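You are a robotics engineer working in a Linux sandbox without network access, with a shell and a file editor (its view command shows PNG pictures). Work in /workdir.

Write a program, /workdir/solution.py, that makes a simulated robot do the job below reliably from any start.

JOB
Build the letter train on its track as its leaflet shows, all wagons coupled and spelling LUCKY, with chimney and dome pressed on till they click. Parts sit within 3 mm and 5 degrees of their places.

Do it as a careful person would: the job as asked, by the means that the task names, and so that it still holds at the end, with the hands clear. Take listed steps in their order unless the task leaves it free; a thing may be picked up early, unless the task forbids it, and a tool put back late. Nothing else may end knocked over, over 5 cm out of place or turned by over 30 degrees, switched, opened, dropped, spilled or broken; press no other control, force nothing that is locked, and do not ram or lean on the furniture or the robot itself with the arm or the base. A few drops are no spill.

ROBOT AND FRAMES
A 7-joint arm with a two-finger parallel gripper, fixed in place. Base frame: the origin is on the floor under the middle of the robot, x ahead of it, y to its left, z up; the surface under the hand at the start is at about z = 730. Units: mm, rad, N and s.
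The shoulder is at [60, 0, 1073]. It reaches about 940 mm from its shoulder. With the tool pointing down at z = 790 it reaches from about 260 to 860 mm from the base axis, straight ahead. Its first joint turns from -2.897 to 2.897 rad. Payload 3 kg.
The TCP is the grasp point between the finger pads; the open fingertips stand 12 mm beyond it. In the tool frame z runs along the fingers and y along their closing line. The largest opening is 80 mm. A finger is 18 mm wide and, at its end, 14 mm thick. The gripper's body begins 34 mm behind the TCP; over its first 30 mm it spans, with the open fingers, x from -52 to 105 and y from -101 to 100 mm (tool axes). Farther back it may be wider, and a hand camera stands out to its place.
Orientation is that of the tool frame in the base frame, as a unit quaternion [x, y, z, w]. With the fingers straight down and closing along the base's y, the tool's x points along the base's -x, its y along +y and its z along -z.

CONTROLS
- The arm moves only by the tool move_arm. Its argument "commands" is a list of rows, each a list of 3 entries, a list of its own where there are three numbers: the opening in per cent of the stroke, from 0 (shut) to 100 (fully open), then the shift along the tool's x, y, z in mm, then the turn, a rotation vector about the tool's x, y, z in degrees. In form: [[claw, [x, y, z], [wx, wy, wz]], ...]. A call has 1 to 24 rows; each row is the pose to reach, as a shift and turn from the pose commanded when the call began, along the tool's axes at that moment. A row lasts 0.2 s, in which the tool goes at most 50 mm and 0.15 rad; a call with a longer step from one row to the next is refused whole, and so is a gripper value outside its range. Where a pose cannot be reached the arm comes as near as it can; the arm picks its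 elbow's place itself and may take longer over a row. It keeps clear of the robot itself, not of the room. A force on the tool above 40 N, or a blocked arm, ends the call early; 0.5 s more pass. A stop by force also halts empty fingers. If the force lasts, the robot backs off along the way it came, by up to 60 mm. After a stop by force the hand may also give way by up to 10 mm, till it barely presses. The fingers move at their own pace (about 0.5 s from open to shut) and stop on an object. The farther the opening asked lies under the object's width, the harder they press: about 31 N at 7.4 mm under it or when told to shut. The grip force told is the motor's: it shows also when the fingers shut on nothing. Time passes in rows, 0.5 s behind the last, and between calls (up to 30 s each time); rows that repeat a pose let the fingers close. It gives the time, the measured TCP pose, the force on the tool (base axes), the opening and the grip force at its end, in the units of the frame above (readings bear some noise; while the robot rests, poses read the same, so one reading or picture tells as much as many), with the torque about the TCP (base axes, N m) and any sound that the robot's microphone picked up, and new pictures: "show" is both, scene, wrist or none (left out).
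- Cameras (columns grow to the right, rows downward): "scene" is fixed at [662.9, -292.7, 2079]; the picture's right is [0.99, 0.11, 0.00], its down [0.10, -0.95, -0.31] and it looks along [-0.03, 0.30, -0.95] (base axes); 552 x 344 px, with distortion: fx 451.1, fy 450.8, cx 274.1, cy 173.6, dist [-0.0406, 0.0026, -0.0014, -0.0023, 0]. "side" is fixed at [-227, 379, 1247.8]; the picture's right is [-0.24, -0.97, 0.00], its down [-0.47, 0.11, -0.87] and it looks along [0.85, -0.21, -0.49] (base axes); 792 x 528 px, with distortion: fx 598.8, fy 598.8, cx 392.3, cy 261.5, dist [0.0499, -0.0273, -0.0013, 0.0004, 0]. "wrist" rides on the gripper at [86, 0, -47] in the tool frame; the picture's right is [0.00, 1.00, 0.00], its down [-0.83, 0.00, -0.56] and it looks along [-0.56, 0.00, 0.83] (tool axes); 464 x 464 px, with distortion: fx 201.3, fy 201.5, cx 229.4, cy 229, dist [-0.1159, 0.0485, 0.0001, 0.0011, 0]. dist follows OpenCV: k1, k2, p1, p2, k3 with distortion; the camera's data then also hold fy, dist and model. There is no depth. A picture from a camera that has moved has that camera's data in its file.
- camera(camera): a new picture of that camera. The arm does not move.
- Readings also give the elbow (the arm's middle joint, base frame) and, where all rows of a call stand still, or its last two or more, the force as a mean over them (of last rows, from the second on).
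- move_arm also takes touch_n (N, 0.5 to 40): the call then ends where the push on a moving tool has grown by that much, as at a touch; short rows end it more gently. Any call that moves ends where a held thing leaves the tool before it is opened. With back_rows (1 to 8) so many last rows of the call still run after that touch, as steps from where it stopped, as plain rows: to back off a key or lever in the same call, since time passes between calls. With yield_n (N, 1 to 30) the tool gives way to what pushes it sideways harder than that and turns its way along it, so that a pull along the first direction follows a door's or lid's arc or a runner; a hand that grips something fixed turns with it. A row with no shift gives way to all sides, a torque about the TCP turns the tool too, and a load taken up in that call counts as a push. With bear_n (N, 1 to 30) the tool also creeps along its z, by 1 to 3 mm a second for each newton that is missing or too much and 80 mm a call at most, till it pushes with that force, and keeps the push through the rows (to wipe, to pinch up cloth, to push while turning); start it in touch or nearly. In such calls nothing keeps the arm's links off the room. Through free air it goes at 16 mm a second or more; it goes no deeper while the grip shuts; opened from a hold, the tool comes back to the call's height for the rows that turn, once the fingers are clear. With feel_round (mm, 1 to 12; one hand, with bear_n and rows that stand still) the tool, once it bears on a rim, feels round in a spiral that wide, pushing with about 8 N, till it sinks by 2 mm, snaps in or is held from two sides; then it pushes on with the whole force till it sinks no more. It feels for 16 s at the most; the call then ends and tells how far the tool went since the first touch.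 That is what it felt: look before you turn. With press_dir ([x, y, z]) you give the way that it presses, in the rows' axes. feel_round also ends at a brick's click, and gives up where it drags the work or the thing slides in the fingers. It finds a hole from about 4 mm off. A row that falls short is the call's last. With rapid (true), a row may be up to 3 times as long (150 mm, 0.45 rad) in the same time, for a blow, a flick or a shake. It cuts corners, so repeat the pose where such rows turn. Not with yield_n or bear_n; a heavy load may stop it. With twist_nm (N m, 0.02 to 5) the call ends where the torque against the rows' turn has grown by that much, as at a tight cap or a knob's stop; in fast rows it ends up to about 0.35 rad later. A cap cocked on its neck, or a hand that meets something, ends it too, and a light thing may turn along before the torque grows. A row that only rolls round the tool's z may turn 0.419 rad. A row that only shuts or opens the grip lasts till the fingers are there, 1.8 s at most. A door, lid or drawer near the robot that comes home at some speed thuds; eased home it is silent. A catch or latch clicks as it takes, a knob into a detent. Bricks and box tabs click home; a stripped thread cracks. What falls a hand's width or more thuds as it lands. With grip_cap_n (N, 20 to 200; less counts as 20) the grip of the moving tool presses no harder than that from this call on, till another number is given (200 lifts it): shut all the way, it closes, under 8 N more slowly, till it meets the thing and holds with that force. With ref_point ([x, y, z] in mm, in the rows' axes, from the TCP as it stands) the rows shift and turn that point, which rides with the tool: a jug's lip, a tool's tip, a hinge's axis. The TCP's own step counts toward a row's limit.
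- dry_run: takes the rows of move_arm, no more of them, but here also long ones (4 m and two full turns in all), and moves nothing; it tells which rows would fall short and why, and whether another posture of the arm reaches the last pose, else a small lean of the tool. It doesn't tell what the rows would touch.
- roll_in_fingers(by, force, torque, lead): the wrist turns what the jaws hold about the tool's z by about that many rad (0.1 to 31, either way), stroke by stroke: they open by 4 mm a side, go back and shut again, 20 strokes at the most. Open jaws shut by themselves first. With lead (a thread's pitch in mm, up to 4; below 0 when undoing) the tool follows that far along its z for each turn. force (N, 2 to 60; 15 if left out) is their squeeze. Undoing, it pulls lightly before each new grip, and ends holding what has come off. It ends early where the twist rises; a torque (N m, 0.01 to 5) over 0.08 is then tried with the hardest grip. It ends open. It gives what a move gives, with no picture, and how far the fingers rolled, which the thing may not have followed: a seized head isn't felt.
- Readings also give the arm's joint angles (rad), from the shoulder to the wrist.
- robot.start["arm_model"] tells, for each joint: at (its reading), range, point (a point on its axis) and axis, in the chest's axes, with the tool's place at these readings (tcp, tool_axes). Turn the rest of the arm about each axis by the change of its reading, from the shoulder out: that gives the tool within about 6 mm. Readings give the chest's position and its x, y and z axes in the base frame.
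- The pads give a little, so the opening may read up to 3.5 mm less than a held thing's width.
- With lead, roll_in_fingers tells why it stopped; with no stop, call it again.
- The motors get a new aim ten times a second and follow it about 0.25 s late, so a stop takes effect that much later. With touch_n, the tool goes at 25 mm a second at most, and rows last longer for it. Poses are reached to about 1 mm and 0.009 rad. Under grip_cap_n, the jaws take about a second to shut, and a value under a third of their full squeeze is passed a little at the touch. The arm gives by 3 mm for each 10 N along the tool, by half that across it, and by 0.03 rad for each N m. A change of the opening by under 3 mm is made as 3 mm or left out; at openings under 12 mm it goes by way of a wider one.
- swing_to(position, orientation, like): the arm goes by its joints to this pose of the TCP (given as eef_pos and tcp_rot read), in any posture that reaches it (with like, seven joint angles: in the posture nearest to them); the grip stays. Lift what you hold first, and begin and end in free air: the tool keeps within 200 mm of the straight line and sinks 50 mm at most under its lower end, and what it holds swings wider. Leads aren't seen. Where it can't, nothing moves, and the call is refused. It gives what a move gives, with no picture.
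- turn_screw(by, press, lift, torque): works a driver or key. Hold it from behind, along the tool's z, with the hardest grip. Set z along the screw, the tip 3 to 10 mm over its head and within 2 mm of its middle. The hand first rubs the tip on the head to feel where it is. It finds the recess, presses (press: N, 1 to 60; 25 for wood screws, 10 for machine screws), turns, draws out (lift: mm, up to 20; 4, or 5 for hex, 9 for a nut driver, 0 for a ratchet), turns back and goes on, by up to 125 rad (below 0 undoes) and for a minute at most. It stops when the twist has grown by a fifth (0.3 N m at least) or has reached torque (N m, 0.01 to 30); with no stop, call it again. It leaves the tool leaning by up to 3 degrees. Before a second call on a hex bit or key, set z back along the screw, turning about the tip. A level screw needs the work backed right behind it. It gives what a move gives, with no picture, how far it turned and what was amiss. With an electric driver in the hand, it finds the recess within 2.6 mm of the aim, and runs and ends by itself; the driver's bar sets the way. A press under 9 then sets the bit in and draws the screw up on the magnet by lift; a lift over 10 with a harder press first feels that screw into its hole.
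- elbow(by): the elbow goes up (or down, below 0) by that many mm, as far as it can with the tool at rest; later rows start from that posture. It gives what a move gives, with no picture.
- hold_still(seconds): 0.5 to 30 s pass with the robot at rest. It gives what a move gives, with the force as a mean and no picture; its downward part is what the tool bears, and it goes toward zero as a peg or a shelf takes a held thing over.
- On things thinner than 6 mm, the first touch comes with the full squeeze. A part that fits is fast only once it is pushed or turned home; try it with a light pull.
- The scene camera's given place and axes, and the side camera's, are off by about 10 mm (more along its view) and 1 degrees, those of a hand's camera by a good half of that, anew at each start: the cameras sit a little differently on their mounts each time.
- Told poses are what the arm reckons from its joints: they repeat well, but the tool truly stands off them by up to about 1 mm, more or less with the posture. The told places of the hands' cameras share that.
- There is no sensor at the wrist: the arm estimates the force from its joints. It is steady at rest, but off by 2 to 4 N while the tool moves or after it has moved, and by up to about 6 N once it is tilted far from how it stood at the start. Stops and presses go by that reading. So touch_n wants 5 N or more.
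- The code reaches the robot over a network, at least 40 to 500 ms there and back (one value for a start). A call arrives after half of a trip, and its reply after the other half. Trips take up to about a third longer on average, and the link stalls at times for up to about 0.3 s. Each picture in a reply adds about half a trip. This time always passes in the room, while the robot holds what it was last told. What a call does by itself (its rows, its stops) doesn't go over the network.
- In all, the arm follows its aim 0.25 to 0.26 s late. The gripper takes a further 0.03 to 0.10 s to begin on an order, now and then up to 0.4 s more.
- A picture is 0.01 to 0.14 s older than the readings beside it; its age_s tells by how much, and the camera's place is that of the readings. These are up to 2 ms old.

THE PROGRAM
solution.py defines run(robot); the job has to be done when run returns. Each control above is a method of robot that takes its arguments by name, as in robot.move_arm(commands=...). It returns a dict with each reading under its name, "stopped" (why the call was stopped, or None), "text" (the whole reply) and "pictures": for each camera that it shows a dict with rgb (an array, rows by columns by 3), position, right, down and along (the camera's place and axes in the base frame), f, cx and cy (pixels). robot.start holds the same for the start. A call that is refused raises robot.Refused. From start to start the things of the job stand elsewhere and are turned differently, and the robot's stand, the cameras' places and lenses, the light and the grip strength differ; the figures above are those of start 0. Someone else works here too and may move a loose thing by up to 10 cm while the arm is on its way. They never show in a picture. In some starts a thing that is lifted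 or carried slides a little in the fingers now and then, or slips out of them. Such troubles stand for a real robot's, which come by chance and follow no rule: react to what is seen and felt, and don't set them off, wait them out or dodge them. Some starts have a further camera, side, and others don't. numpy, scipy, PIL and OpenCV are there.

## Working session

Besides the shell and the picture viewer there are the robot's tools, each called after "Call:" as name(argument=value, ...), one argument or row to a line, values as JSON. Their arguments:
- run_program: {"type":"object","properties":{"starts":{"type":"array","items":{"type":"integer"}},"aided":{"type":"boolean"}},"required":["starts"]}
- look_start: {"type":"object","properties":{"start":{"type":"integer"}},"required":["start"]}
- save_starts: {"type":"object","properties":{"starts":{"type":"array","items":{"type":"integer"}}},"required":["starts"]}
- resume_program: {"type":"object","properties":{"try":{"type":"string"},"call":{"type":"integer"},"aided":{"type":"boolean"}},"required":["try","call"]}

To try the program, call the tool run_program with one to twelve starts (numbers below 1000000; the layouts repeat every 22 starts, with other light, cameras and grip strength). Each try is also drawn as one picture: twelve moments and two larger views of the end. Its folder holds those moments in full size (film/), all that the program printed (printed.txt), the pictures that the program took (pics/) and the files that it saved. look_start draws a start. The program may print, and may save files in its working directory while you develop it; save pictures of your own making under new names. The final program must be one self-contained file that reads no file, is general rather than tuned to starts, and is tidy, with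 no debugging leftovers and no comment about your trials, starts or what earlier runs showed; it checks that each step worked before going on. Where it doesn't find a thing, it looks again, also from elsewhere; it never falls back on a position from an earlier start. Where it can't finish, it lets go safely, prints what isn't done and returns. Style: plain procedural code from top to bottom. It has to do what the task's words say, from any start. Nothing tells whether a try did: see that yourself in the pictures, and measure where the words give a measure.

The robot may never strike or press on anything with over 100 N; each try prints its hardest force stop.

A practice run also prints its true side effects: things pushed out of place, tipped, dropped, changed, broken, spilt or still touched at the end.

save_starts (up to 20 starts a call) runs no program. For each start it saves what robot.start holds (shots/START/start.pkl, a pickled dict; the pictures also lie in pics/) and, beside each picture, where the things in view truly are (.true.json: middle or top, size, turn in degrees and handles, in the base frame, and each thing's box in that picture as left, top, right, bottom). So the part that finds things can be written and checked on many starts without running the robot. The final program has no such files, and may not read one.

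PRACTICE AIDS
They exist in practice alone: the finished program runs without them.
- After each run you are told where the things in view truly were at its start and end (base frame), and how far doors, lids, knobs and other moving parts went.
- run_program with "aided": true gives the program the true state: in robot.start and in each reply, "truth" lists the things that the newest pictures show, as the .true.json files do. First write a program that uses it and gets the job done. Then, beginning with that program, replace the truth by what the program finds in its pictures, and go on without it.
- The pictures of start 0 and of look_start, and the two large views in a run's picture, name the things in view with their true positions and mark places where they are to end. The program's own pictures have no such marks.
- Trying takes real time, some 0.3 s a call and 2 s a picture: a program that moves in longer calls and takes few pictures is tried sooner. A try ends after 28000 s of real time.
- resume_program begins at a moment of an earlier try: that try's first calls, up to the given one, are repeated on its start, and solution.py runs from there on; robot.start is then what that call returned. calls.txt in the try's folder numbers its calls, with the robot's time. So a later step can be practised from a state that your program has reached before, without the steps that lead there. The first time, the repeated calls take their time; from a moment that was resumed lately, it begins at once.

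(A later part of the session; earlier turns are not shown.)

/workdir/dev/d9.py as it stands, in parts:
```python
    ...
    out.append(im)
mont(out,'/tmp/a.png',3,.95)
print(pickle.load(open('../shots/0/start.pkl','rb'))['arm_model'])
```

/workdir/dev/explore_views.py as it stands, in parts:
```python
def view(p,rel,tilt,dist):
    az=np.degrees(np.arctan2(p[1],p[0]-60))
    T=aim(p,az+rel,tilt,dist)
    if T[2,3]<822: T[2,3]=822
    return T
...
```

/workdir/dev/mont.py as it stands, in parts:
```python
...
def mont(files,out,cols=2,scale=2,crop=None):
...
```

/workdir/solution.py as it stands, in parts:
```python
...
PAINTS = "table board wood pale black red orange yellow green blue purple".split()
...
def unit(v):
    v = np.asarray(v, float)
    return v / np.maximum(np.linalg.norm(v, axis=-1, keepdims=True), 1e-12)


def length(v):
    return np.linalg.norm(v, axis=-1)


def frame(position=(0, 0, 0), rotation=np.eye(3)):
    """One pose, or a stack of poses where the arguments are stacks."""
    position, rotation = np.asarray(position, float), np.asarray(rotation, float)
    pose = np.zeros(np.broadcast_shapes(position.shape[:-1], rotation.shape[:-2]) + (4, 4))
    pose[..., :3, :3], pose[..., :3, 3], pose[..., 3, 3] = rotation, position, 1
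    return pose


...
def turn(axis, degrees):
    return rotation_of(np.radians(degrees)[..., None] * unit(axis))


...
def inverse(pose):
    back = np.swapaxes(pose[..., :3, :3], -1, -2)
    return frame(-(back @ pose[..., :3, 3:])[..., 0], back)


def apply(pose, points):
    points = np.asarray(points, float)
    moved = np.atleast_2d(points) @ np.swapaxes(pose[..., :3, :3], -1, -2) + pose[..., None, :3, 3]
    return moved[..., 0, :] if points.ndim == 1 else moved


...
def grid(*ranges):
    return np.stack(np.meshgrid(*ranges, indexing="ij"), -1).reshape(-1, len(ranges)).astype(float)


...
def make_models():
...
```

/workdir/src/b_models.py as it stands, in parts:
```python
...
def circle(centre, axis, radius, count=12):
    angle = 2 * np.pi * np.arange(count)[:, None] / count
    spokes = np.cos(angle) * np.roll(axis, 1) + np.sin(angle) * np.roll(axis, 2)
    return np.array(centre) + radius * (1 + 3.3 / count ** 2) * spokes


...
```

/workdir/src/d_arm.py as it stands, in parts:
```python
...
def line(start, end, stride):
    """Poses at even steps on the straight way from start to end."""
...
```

Call:
run_program(
  starts=[1,2,3,5,6,7,9,10,13,18,20,21],
  aided=true,
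)

```text
start 1: the program ran to its end; ended at 75 s after 36 calls; force stops 0; side effects: none; picture: runs/008_start1/film.png
truly, at the start (base frame, mm): display track middle [640.0, 464.0, 753.0], turned -44.0 degrees; engine chassis middle [308.0, 418.0, 758.0], turned 90.0 degrees; engine boiler middle [367.0, 560.0, 765.0], turned -45.0 degrees; engine cab middle [439.0, 487.0, 768.0], turned -45.0 degrees; cab roof middle [530.0, 349.0, 744.0], turned -16.0 degrees; train wagon middle [536.0, 221.0, 761.0], turned 93.0 degrees; red letter middle [728.0, 184.0, 768.0], turned -45.0 degrees; train wagon middle [611.0, 172.0, 761.0], turned 45.0 degrees; orange letter middle [855.0, 188.0, 761.0], turned 150.0 degrees; train wagon middle [664.0, 119.0, 761.0], turned 45.0 degrees; yellow letter middle [918.0, 43.0, 761.0], turned -177.0 degrees; train wagon middle [784.0, 123.0, 761.0], turned -131.0 degrees; green letter middle [629.0, 283.0, 768.0], turned -45.0 degrees; train wagon middle [759.0, -73.0, 748.0], turned -93.0 degrees; purple letter middle [679.0, 233.0, 768.0], turned -45.0 degrees; engine chimney middle [276.0, 608.0, 739.0], turned -172.0 degrees
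truly, at the end (base frame, mm): display track middle [640.0, 464.0, 753.0], turned -44.0 degrees; engine chassis middle [308.0, 418.0, 758.0], turned 90.0 degrees; engine boiler middle [367.0, 560.0, 765.0], turned -45.0 degrees; engine cab middle [439.0, 487.0, 768.0], turned -45.0 degrees; cab roof middle [530.0, 349.0, 744.0], turned -16.0 degrees; train wagon middle [536.0, 221.0, 761.0], turned 93.0 degrees; red letter middle [728.0, 184.0, 768.0], turned -45.0 degrees; train wagon middle [611.0, 172.0, 761.0], turned 45.0 degrees; orange letter middle [855.0, 188.0, 761.0], turned 150.0 degrees; train wagon middle [664.0, 119.0, 761.0], turned 45.0 degrees; yellow letter middle [918.0, 43.0, 761.0], turned -177.0 degrees; train wagon middle [784.0, 123.0, 761.0], turned -131.0 degrees; green letter middle [629.0, 283.0, 768.0], turned -45.0 degrees; train wagon middle [759.0, -73.0, 748.0], turned -93.0 degrees; purple letter middle [679.0, 233.0, 768.0], turned -45.0 degrees; engine chimney middle [276.0, 608.0, 739.0], turned -172.0 degrees
15 72 74.2

start 2: the program ran to its end; ended at 78 s after 38 calls; force stops 0; side effects: none; picture: runs/008_start2/film.png
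truly, at the start (base frame, mm): display track middle [651.0, 381.0, 753.0], turned -47.0 degrees; engine chassis middle [296.0, 432.0, 761.0], turned -65.0 degrees; engine boiler middle [280.0, 569.0, 765.0], turned -48.0 degrees; engine cab middle [348.0, 494.0, 768.0], turned -48.0 degrees; cab roof middle [509.0, 331.0, 740.0], turned -46.0 degrees; train wagon middle [491.0, 135.0, 761.0], turned 77.0 degrees; red letter middle [696.0, 113.0, 768.0], turned -45.0 degrees; train wagon middle [579.0, 101.0, 761.0], turned 45.0 degrees; orange letter middle [864.0, 84.0, 761.0], turned 35.0 degrees; train wagon middle [632.0, 48.0, 761.0], turned 45.0 degrees; yellow letter middle [843.0, -92.0, 738.0], turned 4.0 degrees; train wagon middle [713.0, -51.0, 761.0], turned -136.0 degrees; green letter middle [597.0, 211.0, 768.0], turned -45.0 degrees; train wagon middle [761.0, -106.0, 752.0], turned -149.0 degrees; purple letter middle [647.0, 162.0, 768.0], turned -45.0 degrees; engine chimney middle [319.0, 275.0, 739.0], turned -180.0 degrees
truly, at the end (base frame, mm): display track middle [651.0, 381.0, 753.0], turned -47.0 degrees; engine chassis middle [296.0, 432.0, 761.0], turned -65.0 degrees; engine boiler middle [280.0, 569.0, 765.0], turned -48.0 degrees; engine cab middle [348.0, 494.0, 768.0], turned -48.0 degrees; cab roof middle [509.0, 331.0, 740.0], turned -46.0 degrees; train wagon middle [491.0, 135.0, 761.0], turned 77.0 degrees; red letter middle [696.0, 113.0, 768.0], turned -45.0 degrees; train wagon middle [579.0, 101.0, 761.0], turned 45.0 degrees; orange letter middle [864.0, 84.0, 761.0], turned 35.0 degrees; train wagon middle [632.0, 48.0, 761.0], turned 45.0 degrees; yellow letter middle [843.0, -92.0, 738.0], turned 4.0 degrees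; train wagon middle [713.0, -51.0, 761.0], turned -136.0 degrees; green letter middle [597.0, 211.0, 768.0], turned -45.0 degrees; train wagon middle [761.0, -106.0, 752.0], turned -149.0 degrees; purple letter middle [647.0, 162.0, 768.0], turned -45.0 degrees; engine chimney middle [319.0, 275.0, 739.0], turned -180.0 degrees
15 73 77.6

start 3: the program ran to its end; ended at 66 s after 34 calls; force stops 0; side effects: none; picture: runs/008_start3/film.png
truly, at the start (base frame, mm): display track middle [336.0, 676.0, 753.0], turned 0.0 degrees; engine chassis middle [4.0, 425.0, 761.0], turned -151.0 degrees; engine boiler middle [-39.0, 531.0, 765.0], turned 4.0 degrees; engine cab middle [63.0, 539.0, 768.0], turned 4.0 degrees; cab roof middle [152.0, 546.0, 749.0], turned 4.0 degrees; train wagon middle [289.0, 447.0, 752.0], turned 98.0 degrees; red letter middle [485.0, 545.0, 768.0], turned 0.0 degrees; train wagon middle [410.0, 454.0, 761.0], turned 90.0 degrees; orange letter middle [721.0, 606.0, 761.0], turned 133.0 degrees; train wagon middle [492.0, 400.0, 754.0], turned -85.0 degrees; yellow letter middle [555.0, 545.0, 768.0], turned 0.0 degrees; train wagon middle [653.0, 603.0, 754.0], turned 103.0 degrees; green letter middle [345.0, 545.0, 768.0], turned 0.0 degrees; train wagon middle [667.0, 426.0, 761.0], turned 28.0 degrees; purple letter middle [415.0, 545.0, 768.0], turned 0.0 degrees; engine chimney middle [112.0, 419.0, 756.0], turned 126.0 degrees
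truly, at the end (base frame, mm): display track middle [336.0, 676.0, 753.0], turned 0.0 degrees; engine chassis middle [4.0, 425.0, 761.0], turned -151.0 degrees; engine boiler middle [-39.0, 531.0, 765.0], turned 4.0 degrees; engine cab middle [63.0, 539.0, 768.0], turned 4.0 degrees; cab roof middle [152.0, 546.0, 749.0], turned 4.0 degrees; train wagon middle [289.0, 447.0, 752.0], turned 98.0 degrees; red letter middle [485.0, 545.0, 768.0], turned 0.0 degrees; train wagon middle [410.0, 454.0, 761.0], turned 90.0 degrees; orange letter middle [721.0, 606.0, 761.0], turned 133.0 degrees; train wagon middle [492.0, 400.0, 754.0], turned -85.0 degrees; yellow letter middle [555.0, 545.0, 768.0], turned 0.0 degrees; train wagon middle [653.0, 603.0, 754.0], turned 103.0 degrees; green letter middle [345.0, 545.0, 768.0], turned 0.0 degrees; train wagon middle [667.0, 426.0, 761.0], turned 28.0 degrees; purple letter middle [415.0, 545.0, 768.0], turned 0.0 degrees; engine chimney middle [112.0, 419.0, 756.0], turned 126.0 degrees
15 68 65.5

start 5: the program ran to its end; ended at 72 s after 38 calls; force stops 0; side effects: none; picture: runs/008_start5/film.png
truly, at the start (base frame, mm): display track middle [262.0, 735.0, 753.0], turned -1.0 degrees; engine chassis middle [-86.0, 471.0, 761.0], turned -135.0 degrees; engine boiler middle [-76.0, 574.0, 765.0], turned 6.0 degrees; engine cab middle [25.0, 585.0, 768.0], turned 6.0 degrees; cab roof middle [114.0, 595.0, 749.0], turned 6.0 degrees; train wagon middle [319.0, 484.0, 761.0], turned -70.0 degrees; red letter middle [485.0, 595.0, 768.0], turned 0.0 degrees; train wagon middle [410.0, 504.0, 761.0], turned 90.0 degrees; orange letter middle [609.0, 682.0, 761.0], turned -153.0 degrees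; train wagon middle [485.0, 504.0, 761.0], turned 90.0 degrees; yellow letter middle [555.0, 595.0, 768.0], turned 0.0 degrees; train wagon middle [564.0, 462.0, 761.0], turned -125.0 degrees; green letter middle [345.0, 595.0, 768.0], turned 0.0 degrees; train wagon middle [667.0, 518.0, 761.0], turned -129.0 degrees; purple letter middle [415.0, 595.0, 768.0], turned 0.0 degrees; engine chimney middle [136.0, 437.0, 744.0], turned -40.0 degrees
truly, at the end (base frame, mm): display track middle [262.0, 735.0, 753.0], turned -1.0 degrees; engine chassis middle [-86.0, 471.0, 761.0], turned -135.0 degrees; engine boiler middle [-76.0, 574.0, 765.0], turned 6.0 degrees; engine cab middle [25.0, 585.0, 768.0], turned 6.0 degrees; cab roof middle [114.0, 595.0, 749.0], turned 6.0 degrees; train wagon middle [319.0, 484.0, 761.0], turned -70.0 degrees; red letter middle [485.0, 595.0, 768.0], turned 0.0 degrees; train wagon middle [410.0, 504.0, 761.0], turned 90.0 degrees; orange letter middle [609.0, 682.0, 761.0], turned -153.0 degrees; train wagon middle [485.0, 504.0, 761.0], turned 90.0 degrees; yellow letter middle [555.0, 595.0, 768.0], turned 0.0 degrees; train wagon middle [564.0, 462.0, 761.0], turned -125.0 degrees; green letter middle [345.0, 595.0, 768.0], turned 0.0 degrees; train wagon middle [667.0, 518.0, 761.0], turned -129.0 degrees; purple letter middle [415.0, 595.0, 768.0], turned 0.0 degrees; engine chimney middle [136.0, 437.0, 744.0], turned -40.0 degrees
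15 71 71.4

start 6: the program ran to its end; ended at 75 s after 38 calls; force stops 0; side effects: none; picture: runs/008_start6/film.png
truly, at the start (base frame, mm): display track middle [598.0, 538.0, 753.0], turned -44.0 degrees; engine chassis middle [242.0, 545.0, 761.0], turned 165.0 degrees; engine boiler middle [315.0, 591.0, 765.0], turned -40.0 degrees; engine cab middle [393.0, 526.0, 768.0], turned -40.0 degrees; cab roof middle [497.0, 375.0, 742.0], turned 165.0 degrees; train wagon middle [472.0, 220.0, 753.0], turned -95.0 degrees; red letter middle [693.0, 219.0, 768.0], turned -45.0 degrees; train wagon middle [575.0, 208.0, 761.0], turned 45.0 degrees; orange letter middle [865.0, 181.0, 761.0], turned -56.0 degrees; train wagon middle [628.0, 155.0, 761.0], turned 45.0 degrees; yellow letter middle [742.0, 170.0, 768.0], turned -45.0 degrees; train wagon middle [681.0, 102.0, 761.0], turned 45.0 degrees; green letter middle [594.0, 318.0, 768.0], turned -45.0 degrees; train wagon middle [791.0, 32.0, 752.0], turned -112.0 degrees; purple letter middle [727.0, 297.0, 738.0], turned 155.0 degrees; engine chimney middle [361.0, 385.0, 756.0], turned -158.0 degrees
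truly, at the end (base frame, mm): display track middle [598.0, 538.0, 753.0], turned -44.0 degrees; engine chassis middle [242.0, 545.0, 761.0], turned 165.0 degrees; engine boiler middle [315.0, 591.0, 765.0], turned -40.0 degrees; engine cab middle [393.0, 526.0, 768.0], turned -40.0 degrees; cab roof middle [497.0, 375.0, 742.0], turned 165.0 degrees; train wagon middle [472.0, 220.0, 753.0], turned -95.0 degrees; red letter middle [693.0, 219.0, 768.0], turned -45.0 degrees; train wagon middle [575.0, 208.0, 761.0], turned 45.0 degrees; orange letter middle [865.0, 181.0, 761.0], turned -56.0 degrees; train wagon middle [628.0, 155.0, 761.0], turned 45.0 degrees; yellow letter middle [742.0, 170.0, 768.0], turned -45.0 degrees; train wagon middle [681.0, 102.0, 761.0], turned 45.0 degrees; green letter middle [594.0, 318.0, 768.0], turned -45.0 degrees; train wagon middle [791.0, 32.0, 752.0], turned -112.0 degrees; purple letter middle [727.0, 297.0, 738.0], turned 155.0 degrees; engine chimney middle [361.0, 385.0, 756.0], turned -158.0 degrees
15 75 74.3

start 7: the program ran to its end; ended at 82 s after 36 calls; force stops 0; side effects: none; picture: runs/008_start7/film.png
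truly, at the start (base frame, mm): display track middle [225.0, 720.0, 753.0], turned 0.0 degrees; engine chassis middle [-54.0, 451.0, 761.0], turned -108.0 degrees; engine boiler middle [-88.0, 580.0, 765.0], turned 1.0 degrees; engine cab middle [13.0, 582.0, 768.0], turned 1.0 degrees; cab roof middle [208.0, 561.0, 740.0], turned -89.0 degrees; train wagon middle [285.0, 504.0, 761.0], turned 90.0 degrees; red letter middle [435.0, 595.0, 768.0], turned 0.0 degrees; train wagon middle [370.0, 442.0, 752.0], turned 102.0 degrees; orange letter middle [548.0, 430.0, 761.0], turned -153.0 degrees; train wagon middle [460.0, 540.0, 761.0], turned 167.0 degrees; yellow letter middle [552.0, 687.0, 761.0], turned 44.0 degrees; train wagon middle [669.0, 582.0, 744.0], turned -92.0 degrees; green letter middle [295.0, 595.0, 768.0], turned 0.0 degrees; train wagon middle [646.0, 443.0, 747.0], turned 157.0 degrees; purple letter middle [365.0, 595.0, 768.0], turned 0.0 degrees; engine chimney middle [127.0, 644.0, 746.0], turned 98.0 degrees
truly, at the end (base frame, mm): display track middle [225.0, 720.0, 753.0], turned 0.0 degrees; engine chassis middle [-54.0, 451.0, 761.0], turned -108.0 degrees; engine boiler middle [-88.0, 580.0, 765.0], turned 1.0 degrees; engine cab middle [13.0, 582.0, 768.0], turned 1.0 degrees; cab roof middle [208.0, 561.0, 740.0], turned -89.0 degrees; train wagon middle [285.0, 504.0, 761.0], turned 90.0 degrees; red letter middle [435.0, 595.0, 768.0], turned 0.0 degrees; train wagon middle [370.0, 442.0, 752.0], turned 102.0 degrees; orange letter middle [548.0, 430.0, 761.0], turned -153.0 degrees; train wagon middle [460.0, 540.0, 761.0], turned 167.0 degrees; yellow letter middle [552.0, 687.0, 761.0], turned 44.0 degrees; train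 wagon middle [669.0, 582.0, 744.0], turned -92.0 degrees; green letter middle [295.0, 595.0, 768.0], turned 0.0 degrees; train wagon middle [646.0, 443.0, 747.0], turned 157.0 degrees; purple letter middle [365.0, 595.0, 768.0], turned 0.0 degrees; engine chimney middle [127.0, 644.0, 746.0], turned 98.0 degrees
15 81 81.5

start 9: the program ran to its end; ended at 65 s after 33 calls; force stops 0; side effects: none; picture: runs/008_start9/film.png
truly, at the start (base frame, mm): display track middle [688.0, 258.0, 753.0], turned -45.0 degrees; engine chassis middle [432.0, 204.0, 761.0], turned -173.0 degrees; engine boiler middle [395.0, 376.0, 765.0], turned -45.0 degrees; engine cab middle [467.0, 304.0, 768.0], turned -45.0 degrees; cab roof middle [603.0, 195.0, 742.0], turned -68.0 degrees; train wagon middle [590.0, 81.0, 761.0], turned -82.0 degrees; red letter middle [764.0, 7.0, 768.0], turned -45.0 degrees; train wagon middle [646.0, -4.0, 761.0], turned 45.0 degrees; orange letter middle [919.0, 0.0, 738.0], turned -60.0 degrees; train wagon middle [699.0, -57.0, 761.0], turned 45.0 degrees; yellow letter middle [936.0, -150.0, 761.0], turned -92.0 degrees; train wagon middle [732.0, -135.0, 761.0], turned -130.0 degrees; green letter middle [665.0, 106.0, 768.0], turned -45.0 degrees; train wagon middle [889.0, -202.0, 744.0], turned 135.0 degrees; purple letter middle [714.0, 57.0, 768.0], turned -45.0 degrees; engine chimney middle [229.0, 362.0, 739.0], turned -56.0 degrees
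truly, at the end (base frame, mm): display track middle [688.0, 258.0, 753.0], turned -45.0 degrees; engine chassis middle [432.0, 204.0, 761.0], turned -173.0 degrees; engine boiler middle [395.0, 376.0, 765.0], turned -45.0 degrees; engine cab middle [467.0, 304.0, 768.0], turned -45.0 degrees; cab roof middle [603.0, 195.0, 742.0], turned -68.0 degrees; train wagon middle [590.0, 81.0, 761.0], turned -82.0 degrees; red letter middle [764.0, 7.0, 768.0], turned -45.0 degrees; train wagon middle [646.0, -4.0, 761.0], turned 45.0 degrees; orange letter middle [919.0, 0.0, 738.0], turned -60.0 degrees; train wagon middle [699.0, -57.0, 761.0], turned 45.0 degrees; yellow letter middle [936.0, -150.0, 761.0], turned -92.0 degrees; train wagon middle [732.0, -135.0, 761.0], turned -130.0 degrees; green letter middle [665.0, 106.0, 768.0], turned -45.0 degrees; train wagon middle [889.0, -202.0, 744.0], turned 135.0 degrees; purple letter middle [714.0, 57.0, 768.0], turned -45.0 degrees; engine chimney middle [229.0, 362.0, 739.0], turned -56.0 degrees
15 66 64.6

start 10: the program ran to its end; ended at 74 s after 36 calls; force stops 0; side effects: none; picture: runs/008_start10/film.png
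truly, at the start (base frame, mm): display track middle [652.0, 316.0, 753.0], turned -47.0 degrees; engine chassis middle [207.0, 419.0, 761.0], turned 165.0 degrees; engine boiler middle [299.0, 455.0, 765.0], turned -44.0 degrees; engine cab middle [372.0, 384.0, 768.0], turned -44.0 degrees; cab roof middle [436.0, 321.0, 749.0], turned -44.0 degrees; train wagon middle [490.0, 162.0, 751.0], turned -80.0 degrees; red letter middle [693.0, 78.0, 768.0], turned -45.0 degrees; train wagon middle [548.0, 40.0, 761.0], turned -149.0 degrees; orange letter middle [751.0, -178.0, 761.0], turned -79.0 degrees; train wagon middle [628.0, 13.0, 761.0], turned 45.0 degrees; yellow letter middle [855.0, -95.0, 738.0], turned -106.0 degrees; train wagon middle [727.0, -37.0, 761.0], turned -142.0 degrees; green letter middle [594.0, 177.0, 768.0], turned -45.0 degrees; train wagon middle [871.0, 15.0, 745.0], turned 41.0 degrees; purple letter middle [623.0, 252.0, 749.0], turned -44.0 degrees; engine chimney middle [294.0, 377.0, 756.0], turned 151.0 degrees
truly, at the end (base frame, mm): display track middle [652.0, 316.0, 753.0], turned -47.0 degrees; engine chassis middle [207.0, 419.0, 761.0], turned 165.0 degrees; engine boiler middle [299.0, 455.0, 765.0], turned -44.0 degrees; engine cab middle [372.0, 384.0, 768.0], turned -44.0 degrees; cab roof middle [436.0, 321.0, 749.0], turned -44.0 degrees; train wagon middle [490.0, 162.0, 751.0], turned -80.0 degrees; red letter middle [693.0, 78.0, 768.0], turned -45.0 degrees; train wagon middle [548.0, 40.0, 761.0], turned -149.0 degrees; orange letter middle [751.0, -178.0, 761.0], turned -79.0 degrees; train wagon middle [628.0, 13.0, 761.0], turned 45.0 degrees; yellow letter middle [855.0, -95.0, 738.0], turned -106.0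 degrees; train wagon middle [727.0, -37.0, 761.0], turned -142.0 degrees; green letter middle [594.0, 177.0, 768.0], turned -45.0 degrees; train wagon middle [871.0, 15.0, 745.0], turned 41.0 degrees; purple letter middle [623.0, 252.0, 749.0], turned -44.0 degrees; engine chimney middle [294.0, 377.0, 756.0], turned 151.0 degrees
15 70 73.8

start 13: the program ran to its end; ended at 73 s after 35 calls; force stops 0; side effects: none; picture: runs/008_start13/film.png
truly, at the start (base frame, mm): display track middle [744.0, 358.0, 753.0], turned -43.0 degrees; engine chassis middle [383.0, 369.0, 761.0], turned 43.0 degrees; engine boiler middle [425.0, 485.0, 765.0], turned -42.0 degrees; engine cab middle [501.0, 417.0, 768.0], turned -42.0 degrees; cab roof middle [568.0, 358.0, 749.0], turned -42.0 degrees; train wagon middle [584.0, 159.0, 761.0], turned -9.0 degrees; red letter middle [799.0, 113.0, 768.0], turned -45.0 degrees; train wagon middle [681.0, 102.0, 761.0], turned 45.0 degrees; orange letter middle [898.0, 14.0, 768.0], turned -45.0 degrees; train wagon middle [734.0, 49.0, 761.0], turned 45.0 degrees; yellow letter middle [949.0, 93.0, 761.0], turned -77.0 degrees; train wagon middle [798.0, -93.0, 752.0], turned 136.0 degrees; green letter middle [700.0, 212.0, 768.0], turned -45.0 degrees; train wagon middle [932.0, -73.0, 744.0], turned 26.0 degrees; purple letter middle [762.0, 254.0, 749.0], turned -43.0 degrees; engine chimney middle [456.0, 543.0, 744.0], turned 89.0 degrees
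truly, at the end (base frame, mm): display track middle [744.0, 358.0, 753.0], turned -43.0 degrees; engine chassis middle [383.0, 369.0, 761.0], turned 43.0 degrees; engine boiler middle [425.0, 485.0, 765.0], turned -42.0 degrees; engine cab middle [501.0, 417.0, 768.0], turned -42.0 degrees; cab roof middle [568.0, 358.0, 749.0], turned -42.0 degrees; train wagon middle [584.0, 159.0, 761.0], turned -9.0 degrees; red letter middle [799.0, 113.0, 768.0], turned -45.0 degrees; train wagon middle [681.0, 102.0, 761.0], turned 45.0 degrees; orange letter middle [898.0, 14.0, 768.0], turned -45.0 degrees; train wagon middle [734.0, 49.0, 761.0], turned 45.0 degrees; yellow letter middle [949.0, 93.0, 761.0], turned -77.0 degrees; train wagon middle [798.0, -93.0, 752.0], turned 136.0 degrees; green letter middle [700.0, 212.0, 768.0], turned -45.0 degrees; train wagon middle [932.0, -73.0, 744.0], turned 26.0 degrees; purple letter middle [762.0, 254.0, 749.0], turned -43.0 degrees; engine chimney middle [456.0, 543.0, 744.0], turned 89.0 degrees
15 72 72.5

start 18: the program ran to its end; ended at 69 s after 37 calls; force stops 0; side effects: none; picture: runs/008_start18/film.png
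truly, at the start (base frame, mm): display track middle [651.0, 443.0, 753.0], turned -46.0 degrees; engine chassis middle [301.0, 429.0, 761.0], turned 66.0 degrees; engine boiler middle [302.0, 670.0, 746.0], turned -158.0 degrees; engine cab middle [431.0, 481.0, 768.0], turned -45.0 degrees; cab roof middle [580.0, 373.0, 740.0], turned 32.0 degrees; train wagon middle [555.0, 252.0, 761.0], turned -90.0 degrees; red letter middle [803.0, 210.0, 753.0], turned -37.0 degrees; train wagon middle [595.0, 161.0, 761.0], turned -141.0 degrees; orange letter middle [940.0, 101.0, 761.0], turned -50.0 degrees; train wagon middle [664.0, 119.0, 761.0], turned 45.0 degrees; yellow letter middle [879.0, 140.0, 761.0], turned -88.0 degrees; train wagon middle [717.0, 66.0, 761.0], turned 45.0 degrees; green letter middle [629.0, 283.0, 768.0], turned -45.0 degrees; train wagon middle [811.0, -17.0, 753.0], turned -84.0 degrees; purple letter middle [679.0, 233.0, 768.0], turned -45.0 degrees; engine chimney middle [314.0, 549.0, 756.0], turned 130.0 degrees
truly, at the end (base frame, mm): display track middle [651.0, 443.0, 753.0], turned -46.0 degrees; engine chassis middle [301.0, 429.0, 761.0], turned 66.0 degrees; engine boiler middle [302.0, 670.0, 746.0], turned -158.0 degrees; engine cab middle [431.0, 481.0, 768.0], turned -45.0 degrees; cab roof middle [580.0, 373.0, 740.0], turned 32.0 degrees; train wagon middle [555.0, 252.0, 761.0], turned -90.0 degrees; red letter middle [803.0, 210.0, 753.0], turned -37.0 degrees; train wagon middle [595.0, 161.0, 761.0], turned -141.0 degrees; orange letter middle [940.0, 101.0, 761.0], turned -50.0 degrees; train wagon middle [664.0, 119.0, 761.0], turned 45.0 degrees; yellow letter middle [879.0, 140.0, 761.0], turned -88.0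 degrees; train wagon middle [717.0, 66.0, 761.0], turned 45.0 degrees; green letter middle [629.0, 283.0, 768.0], turned -45.0 degrees; train wagon middle [811.0, -17.0, 753.0], turned -84.0 degrees; purple letter middle [679.0, 233.0, 768.0], turned -45.0 degrees; engine chimney middle [314.0, 549.0, 756.0], turned 130.0 degrees
15 72 68.8

start 20: the program ran to its end; ended at 73 s after 36 calls; force stops 0; side effects: none; picture: runs/008_start20/film.png
truly, at the start (base frame, mm): display track middle [624.0, 337.0, 753.0], turned -46.0 degrees; engine chassis middle [126.0, 405.0, 752.0], turned 140.0 degrees; engine boiler middle [268.0, 482.0, 765.0], turned -42.0 degrees; engine cab middle [344.0, 414.0, 768.0], turned -42.0 degrees; cab roof middle [457.0, 247.0, 740.0], turned 54.0 degrees; train wagon middle [436.0, 116.0, 752.0], turned 155.0 degrees; red letter middle [658.0, 113.0, 768.0], turned -45.0 degrees; train wagon middle [540.0, 102.0, 761.0], turned 45.0 degrees; orange letter middle [711.0, -116.0, 761.0], turned 44.0 degrees; train wagon middle [596.0, 21.0, 761.0], turned -105.0 degrees; yellow letter middle [707.0, 64.0, 768.0], turned -45.0 degrees; train wagon middle [830.0, 58.0, 744.0], turned -92.0 degrees; green letter middle [559.0, 212.0, 768.0], turned -45.0 degrees; train wagon middle [680.0, -53.0, 761.0], turned -161.0 degrees; purple letter middle [650.0, 223.0, 750.0], turned 135.0 degrees; engine chimney middle [293.0, 379.0, 756.0], turned 25.0 degrees
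truly, at the end (base frame, mm): display track middle [624.0, 337.0, 753.0], turned -46.0 degrees; engine chassis middle [126.0, 405.0, 752.0], turned 140.0 degrees; engine boiler middle [268.0, 482.0, 765.0], turned -42.0 degrees; engine cab middle [344.0, 414.0, 768.0], turned -42.0 degrees; cab roof middle [457.0, 247.0, 740.0], turned 54.0 degrees; train wagon middle [436.0, 116.0, 752.0], turned 155.0 degrees; red letter middle [658.0, 113.0, 768.0], turned -45.0 degrees; train wagon middle [540.0, 102.0, 761.0], turned 45.0 degrees; orange letter middle [711.0, -116.0, 761.0], turned 44.0 degrees; train wagon middle [596.0, 21.0, 761.0], turned -105.0 degrees; yellow letter middle [707.0, 64.0, 768.0], turned -45.0 degrees; train wagon middle [830.0, 58.0, 744.0], turned -92.0 degrees; green letter middle [559.0, 212.0, 768.0], turned -45.0 degrees; train wagon middle [680.0, -53.0, 761.0], turned -161.0 degrees; purple letter middle [650.0, 223.0, 750.0], turned 135.0 degrees; engine chimney middle [293.0, 379.0, 756.0], turned 25.0 degrees
15 72 73.2

start 21: the program ran to its end; ended at 71 s after 35 calls; force stops 0; side effects: none; picture: runs/008_start21/film.png
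truly, at the start (base frame, mm): display track middle [589.0, 460.0, 753.0], turned -49.0 degrees; engine chassis middle [181.0, 480.0, 755.0], turned -95.0 degrees; engine boiler middle [326.0, 527.0, 765.0], turned -47.0 degrees; engine cab middle [396.0, 452.0, 768.0], turned -47.0 degrees; cab roof middle [481.0, 262.0, 740.0], turned 121.0 degrees; train wagon middle [517.0, 200.0, 761.0], turned 52.0 degrees; red letter middle [693.0, 149.0, 768.0], turned -45.0 degrees; train wagon middle [575.0, 137.0, 761.0], turned 45.0 degrees; orange letter middle [825.0, 144.0, 761.0], turned 4.0 degrees; train wagon middle [599.0, 34.0, 753.0], turned -32.0 degrees; yellow letter middle [742.0, 99.0, 768.0], turned -45.0 degrees; train wagon middle [718.0, -88.0, 753.0], turned -133.0 degrees; green letter middle [655.0, 291.0, 750.0], turned 125.0 degrees; train wagon middle [885.0, 71.0, 744.0], turned 135.0 degrees; purple letter middle [643.0, 198.0, 768.0], turned -45.0 degrees; engine chimney middle [282.0, 422.0, 756.0], turned -169.0 degrees
truly, at the end (base frame, mm): display track middle [589.0, 460.0, 753.0], turned -49.0 degrees; engine chassis middle [181.0, 480.0, 755.0], turned -95.0 degrees; engine boiler middle [326.0, 527.0, 765.0], turned -47.0 degrees; engine cab middle [396.0, 452.0, 768.0], turned -47.0 degrees; cab roof middle [481.0, 262.0, 740.0], turned 121.0 degrees; train wagon middle [517.0, 200.0, 761.0], turned 52.0 degrees; red letter middle [693.0, 149.0, 768.0], turned -45.0 degrees; train wagon middle [575.0, 137.0, 761.0], turned 45.0 degrees; orange letter middle [825.0, 144.0, 761.0], turned 4.0 degrees; train wagon middle [599.0, 34.0, 753.0], turned -32.0 degrees; yellow letter middle [742.0, 99.0, 768.0], turned -45.0 degrees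; train wagon middle [718.0, -88.0, 753.0], turned -133.0 degrees; green letter middle [655.0, 291.0, 750.0], turned 125.0 degrees; train wagon middle [885.0, 71.0, 744.0], turned 135.0 degrees; purple letter middle [643.0, 198.0, 768.0], turned -45.0 degrees; engine chimney middle [282.0, 422.0, 756.0], turned -169.0 degrees
15 67 70.3
```

```bash
cd /workdir; cat runs/008_start*/log.txt | grep -v '^True' | cut -c1-170 | head -24;  cat runs/008_start*/log.txt | grep -c '^True'
```

```text
    elbow [0.84 0.24] [-0.2   0.01  0.23 -0.   -0.16  0.    0.1 ] 1.4 t: 10.2 | eef_pos: [288.1, 622.8, 910.4] | tcp_rot: [0.966, -0.258, -0.015, -0.005] | contact_force:
    elbow [0.21 0.16] [-0.21  0.03  0.33 -0.   -0.28  0.02  0.12] 1.2 t: 16.3 | eef_pos: [239.6, 738.6, 909.9] | tcp_rot: [0.794, 0.608, -0.013, 0.011] | contact_force: [
    swing [0.42 0.33] [-0.01 -0.    0.01 -0.    0.    0.    0.  ] 1.6 t: 33.0 | eef_pos: [437.3, 397.3, 910.4] | tcp_rot: [0.132, 0.991, -0.003, 0.015] | contact_force: [
    elbow [0.51 0.25] [-0.31  0.03  0.36  0.   -0.25  0.01  0.15] 1.2 t: 44.2 | eef_pos: [570.7, 432.9, 910.2] | tcp_rot: [0.924, 0.383, -0.014, 0.007] | contact_force: [
    swing [0.54 0.11] [ 0.01  0.   -0.01  0.    0.    0.    0.  ] 1.7 t: 58.6 | eef_pos: [605.3, 291.2, 910.2] | tcp_rot: [0.383, 0.924, -0.007, 0.017] | contact_force: [
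    swing [0.59 0.18] [-0. -0.  0.  0.  0. -0. -0.] 2.0 t: 74.2 | eef_pos: [844.3, 102.2, 925.1] | tcp_rot: [0.985, 0.129, 0.113, -0.016] | contact_force: [-0.4, 
    swing [0.42 0.29] [ 0.01  0.   -0.01 -0.    0.    0.01 -0.  ] 1.7 t: 9.3 | eef_pos: [310.8, 495.8, 910.1] | tcp_rot: [0.966, -0.259, -0.017, -0.002] | contact_force: 
    elbow [1.29 0.19] [ 0.47  0.04 -0.47 -0.01  0.21  0.02 -0.14] 1.1 t: 51.1 | eef_pos: [622.8, 16.2, 909.0] | tcp_rot: [-0.5, 0.866, 0.01, 0.014] | contact_force: [2.2,
    elbow [0.67 0.33] [ 0.63  0.07 -0.64 -0.    0.35  0.02 -0.24] 1.3 t: 57.3 | eef_pos: [621.2, 154.3, 909.9] | tcp_rot: [0.5, 0.866, -0.006, 0.016] | contact_force: [1.
    elbow [0.42 0.16] [ 0.07  0.   -0.08  0.    0.06 -0.   -0.03] 1.7 t: 61.8 | eef_pos: [761.5, 4.3, 910.1] | tcp_rot: [0.499, 0.866, -0.008, 0.016] | contact_force: [2.
    swing [0.82 0.12] [-0.01  0.    0.02 -0.01 -0.02  0.    0.01] 2.0 t: 73.8 | eef_pos: [823.5, -63.6, 947.9] | tcp_rot: [1.0, 0.0, -0.026, -0.001] | contact_force: [1.9
    elbow [1.03 0.33] [-0.13  0.    0.16  0.   -0.11 -0.    0.06] 1.6 t: 14.1 | eef_pos: [340.1, 626.1, 910.5] | tcp_rot: [0.793, 0.609, -0.011, 0.011] | contact_force: [
    swing [0.19 0.21] [-0.02 -0.    0.02  0.   -0.01 -0.    0.01] 1.9 t: 29.0 | eef_pos: [392.7, 429.0, 909.5] | tcp_rot: [0.131, 0.991, -0.002, 0.019] | contact_force: [
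    swing [0.72 0.27] [-0.04 -0.    0.04 -0.   -0.03  0.    0.02] 1.7 t: 43.3 | eef_pos: [688.8, 308.7, 910.4] | tcp_rot: [0.966, 0.257, -0.017, 0.006] | contact_force: [
    swing [0.69 0.21] [-0.  0.  0. -0.  0.  0. -0.] 2.0 t: 55.4 | eef_pos: [692.9, 107.7, 910.2] | tcp_rot: [-0.13, 0.991, 0.004, 0.017] | contact_force: [-0.4, 0
    elbow [0.79 0.36] [-0.15  0.01  0.18 -0.   -0.13 -0.    0.07] 1.4 t: 10.3 | eef_pos: [314.0, 635.4, 910.2] | tcp_rot: [0.992, -0.128, -0.018, -0.004] | contact_force:
    swing [0.61 0.37] [-0.03  0.    0.04 -0.   -0.03  0.    0.01] 1.4 t: 16.2 | eef_pos: [237.4, 735.0, 910.5] | tcp_rot: [0.706, 0.708, -0.014, 0.01] | contact_force: [1
    elbow [1.12 0.3 ] [ 0.49  0.04 -0.5  -0.01  0.22  0.02 -0.15] 0.9 t: 24.2 | eef_pos: [419.6, 438.8, 911.0] | tcp_rot: [0.867, -0.498, -0.014, -0.008] | contact_force:
    elbow [0.9  0.06] [ 0.66  0.07 -0.66 -0.01  0.32  0.02 -0.22] 1.1 t: 29.5 | eef_pos: [300.8, 508.4, 910.2] | tcp_rot: [0.0, 1.0, 0.0, 0.018] | contact_force: [1.1, -1
    swing [0.58 0.11] [-0.01 -0.    0.01  0.   -0.   -0.    0.  ] 2.1 t: 33.7 | eef_pos: [445.7, 380.6, 910.2] | tcp_rot: [0.131, 0.991, -0.002, 0.018] | contact_force: [
    swing [0.51 0.28] [ 0.01  0.   -0.01 -0.    0.01  0.01 -0.01] 1.6 t: 44.3 | eef_pos: [578.8, 416.6, 910.3] | tcp_rot: [0.923, 0.384, -0.018, 0.007] | contact_force: [
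    swing [0.32 0.25] [-0.01  0.    0.01 -0.   -0.    0.    0.  ] 1.6 t: 53.0 | eef_pos: [664.9, 133.1, 909.7] | tcp_rot: [-0.706, 0.708, 0.014, 0.012] | contact_force: [
    swing [0.45 0.12] [-0.04  0.    0.04 -0.   -0.01  0.    0.01] 1.8 t: 6.5 | eef_pos: [221.1, 523.5, 909.7] | tcp_rot: [-0.609, 0.793, 0.011, 0.013] | contact_force: [-
    elbow [0.99 0.33] [ 0.41  0.02 -0.41  0.    0.17 -0.01 -0.12] 1.0 t: 24.4 | eef_pos: [311.3, 489.5, 909.4] | tcp_rot: [0.26, 0.966, -0.002, 0.016] | contact_force: [1
180
```

```bash
cd /workdir
cd src; cat > c1_camera.py <<'E'
# ---------------------------------------------------------------- pictures

def make_view(picture):
    axes = np.c_[picture["right"], picture["down"], picture["along"]]
    told = frame(picture["position"], Rotation.from_matrix(axes).as_matrix())
    image = cv2.GaussianBlur(picture["rgb"].astype(np.float32), (0, 0), .6)
    return Bag(told=told, pose=told, image=image, size=np.array(image.shape[1::-1]),
               focal=np.array([picture["f"], picture["fy"]]), centre=np.array([picture["cx"], picture["cy"]]),
               distortion=np.array(picture["dist"], float))


def project(view, points):
    """Pixels of points given in the camera's frame."""
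    depth = np.maximum(points[..., 2], 1e-3)
    x, y = np.clip(points[..., 0] / depth, -2, 2), np.clip(points[..., 1] / depth, -2, 2)
    k1, k2, p1, p2 = view.distortion[:4].tolist()
    square = x * x + y * y
    factor = 1 + square * (k1 + k2 * square) + 2 * (p1 * y + p2 * x)
    return np.stack([x * factor + p2 * square, y * factor + p1 * square], -1) * view.focal + view.centre


def rays_of(view, pixels):
    """Lines of sight through pixels, in the camera's frame."""
    rays = np.ones(pixels.shape[:-1] + (3,))
    rays[..., :2] = (pixels - view.centre) / view.focal
    for _ in range(5):
        rays[..., :2] += (pixels - project(view, rays)) / view.focal
    return unit(rays)


def look_up(image, pixels, outside=0):
    """The image's values at pixels, interpolated."""
    flat = pixels.reshape(-1, 2).astype(np.float32)
    flat = np.resize(flat, (len(flat) // 1024 + 1, 1024, 2))
    values = cv2.remap(image, flat, None, cv2.INTER_LINEAR, borderMode=cv2.BORDER_CONSTANT, borderValue=outside)
    return values.reshape((-1,) + image.shape[2:])[:pixels.size // 2].reshape(pixels.shape[:-1] + image.shape[2:])


E
cat > ../dev/common.py <<'E'
import sys,pickle,glob,time,os,json
SRC='/workdir/src/'
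for _f in sorted(glob.glob(SRC+'[a-z]*.py')): exec(compile(open(_f).read(),_f,'exec'),globals())
sys.path.insert(0,'/workdir/dev');from mont import mont
np.set_printoptions(suppress=True,linewidth=200,precision=2)
NAMES={'display track':'track','engine chassis':'chassis','engine boiler':'boiler','engine cab':'cab','cab roof':'roof','train wagon':'wagon','red letter':'L','orange letter':'U','yellow letter':'C','green letter':'K','purple letter':'Y','engine chimney':'chimney'}
SURV={int(f.split('start')[1].split('/')[0]):f for f in sorted(glob.glob('/workdir/runs/00[78]_*/survey.pkl'))}
SURV=dict(sorted(SURV.items()))
M=make_models()
def load(s):
    d=pickle.load(open(SURV[s],'rb'));V=[]
    for x in d['views']:
        v=make_view(x['p']);v.tool=x['tool'];v.width=x['width'];V.append(v)
    return V,d['start']
def true_pose(t):
    m=M[NAMES[t['name']]];R=turn(Z,t['yaw']);return frame(np.array(t['centre'])-R@m.middle,R)
E
cat > ../dev/c1.py <<'E'
from common import *
import matplotlib;matplotlib.use('Agg');import matplotlib.pyplot as plt
fig,ax=plt.subplots(2,2,figsize=(18,16));ax=ax.ravel()
col=dict(table='gray',board='brown',wood='peru',pale='cyan',black='black',red='red',orange='darkorange',yellow='gold',green='green',blue='blue',purple='purple')
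rng=np.random.default_rng(0)
for s in SURV:
    V,st=load(s);D={k:[] for k in PAINTS};tr=[t for t in st['truth'] if t['name']=='display track'][0];T=true_pose(tr)
    if apply(inverse(T),(60,0,0))[1]>0: T=T@frame(rotation=turn(Z,180))
    Y_=[t for t in st['truth'] if t['name']=='engine cab'][0]
    for v in V:
        def get(P):
            q=apply(inverse(v.pose),P);uv=project(v,q);ok=(q[:,2]>50)&(uv>3).all(1)&(uv[:,0]<460)&(uv[:,1]<275)&(length(q)<400)
            return look_up(v.image,uv[ok])
        ref=get(apply(true_pose(Y_),rng.uniform((-80,-120,0),(130,-40,0),(200,3))))
        for t in st['truth']:
            if t['tilt']>2: continue
            m=M[NAMES[t['name']]];P=m.middle+rng.normal(0,1,(3,3))*2
            if NAMES[t['name']] in 'LUCKY': P=np.array([(0,0,10.)]*2)+rng.normal(0,1,(2,3))
            if m is M['track']: P=rng.uniform((-200,-10,20),(200,10,20),(5,3))
            D[PAINTS[m.paint]]+=list(get(apply(true_pose(t),P)))
        D['table']+=list(get(apply(T,rng.uniform((-150,-75,0),(150,-55,0),(6,3)))));D['board']+=list(ref[:8])
    ref=np.median(np.log(np.array(D['board'])+4),0)
    print(s,np.exp(ref).round(),np.median(D['table'],0).round(),np.median(D['wood'],0).round(),np.median(D['black'],0).round() if D['black'] else '')
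    for k,x in D.items():
        if not x: continue
        L=np.log(np.array(x)+4)
        ax[0].scatter(L[:,0]-L[:,1],L[:,2]-L[:,1],s=3,c=col[k]);L=L-ref
        ax[1].scatter(L[:,0]-L[:,1],L[:,2]-L[:,1],s=3,c=col[k]);ax[2].scatter(L[:,0]-L[:,2],L[:,1],s=3,c=col[k])
for a in ax: a.grid()
plt.tight_layout();plt.savefig('/tmp/a.png',dpi=90)
E
cd ../dev; python3 c1.py
```

```text
Traceback (most recent call last):
  File "/workdir/dev/c1.py", line 2, in <module>
    import matplotlib;matplotlib.use('Agg');import matplotlib.pyplot as plt
    ^^^^^^^^^^^^^^^^^
ModuleNotFoundError: No module named 'matplotlib'
```

```bash
cd /workdir/dev; cat >> common.py <<'E'
COL=np.array([(128,128,128),(40,90,130),(90,160,220),(255,255,150),(0,0,0),(0,0,255),(0,128,255),(0,230,255),(0,170,0),(255,80,0),(180,0,140),(255,255,255),(255,0,255)],np.uint8)
def canvas(lo,hi,n=900):
    im=np.full((n,n,3),255,np.uint8);lo=np.array(lo,float);hi=np.array(hi,float)
    f=lambda p:(((np.asarray(p)-lo)/(hi-lo)*(1,-1)+(0,1))*n).astype(int)
    for g in np.arange(-3,3,.5):
        x,y=f((g,g));cv2.line(im,(int(x),0),(int(x),n),(220,220,220));cv2.line(im,(0,int(y)),(n,int(y)),(220,220,220));cv2.putText(im,str(g),(int(x),n-5),0,.4,(0,0,0));cv2.putText(im,str(g),(0,int(y)),0,.4,(0,0,0))
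    def put(P,c):
        for p in f(P): cv2.circle(im,(int(p[0]),int(p[1])),1,[int(a) for a in c],-1)
    return im,put
E
python3 - <<'E'
s=open('c1.py').read()
s=s.replace("import matplotlib;matplotlib.use('Agg');import matplotlib.pyplot as plt\nfig,ax=plt.subplots(2,2,figsize=(18,16));ax=ax.ravel()","ax=[canvas((-1.7,-1.8),(1.7,1.6),620),canvas((-1.7,-1.8),(1.7,1.6),620),canvas((-2.2,-2),(1.8,1.2),620)]")
s=s[:s.index("        ax[0].scatter")]+'''        c=COL[PAINTS.index(k)];ax[0][1](np.c_[L[:,0]-L[:,1],L[:,2]-L[:,1]],c);L=L-ref
        ax[1][1](np.c_[L[:,0]-L[:,1],L[:,2]-L[:,1]],c);ax[2][1](np.c_[L[:,0]-L[:,2],L[:,1]],c)
mont([a[0] for a in ax],'/tmp/a.png',3,1)
'''
open('c1.py','w').write(s)
E
python3 c1.py
```

```text
0 [171. 155. 120.] [127. 127. 116.] [215. 167. 103.] [72. 74. 72.]
1 [156. 136. 108.] [111. 117. 109.] [203. 154.  97.] 
2 [140. 112.  90.] [107. 113. 114.] [192. 147.  94.] [60. 61. 63.]
3 [149. 129. 103.] [92. 94. 95.] [181. 138.  89.] [55. 54. 56.]
5 [154. 130.  98.] [96. 96. 90.] [187. 137.  83.] [63. 61. 59.]
6 [194. 151. 109.] [139. 126. 118.] [237. 161.  96.] 
7 [150. 136. 113.] [102. 107. 112.] [191. 146.  96.] [61. 64. 67.]
8 [151. 133. 103.] [ 89. 100.  92.] [190. 147.  92.] [69. 71. 70.]
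9 [148. 122. 103.] [ 90.  96. 101.] [202. 157. 103.] 
10 [142. 130. 104.] [ 94.  98. 109.] [180. 140.  87.] [65. 69. 70.]
13 [180. 166. 135.] [107. 117. 121.] [219. 174. 118.] [67. 72. 74.]
18 [131. 111.  86.] [82. 86. 81.] [171. 132.  85.] [46. 48. 47.]
20 [181. 148. 111.] [121. 121. 113.] [237. 166. 101.] [74. 69. 67.]
21 [184. 154. 116.] [132. 134. 126.] [234. 168. 102.] [65. 62. 61.]
```

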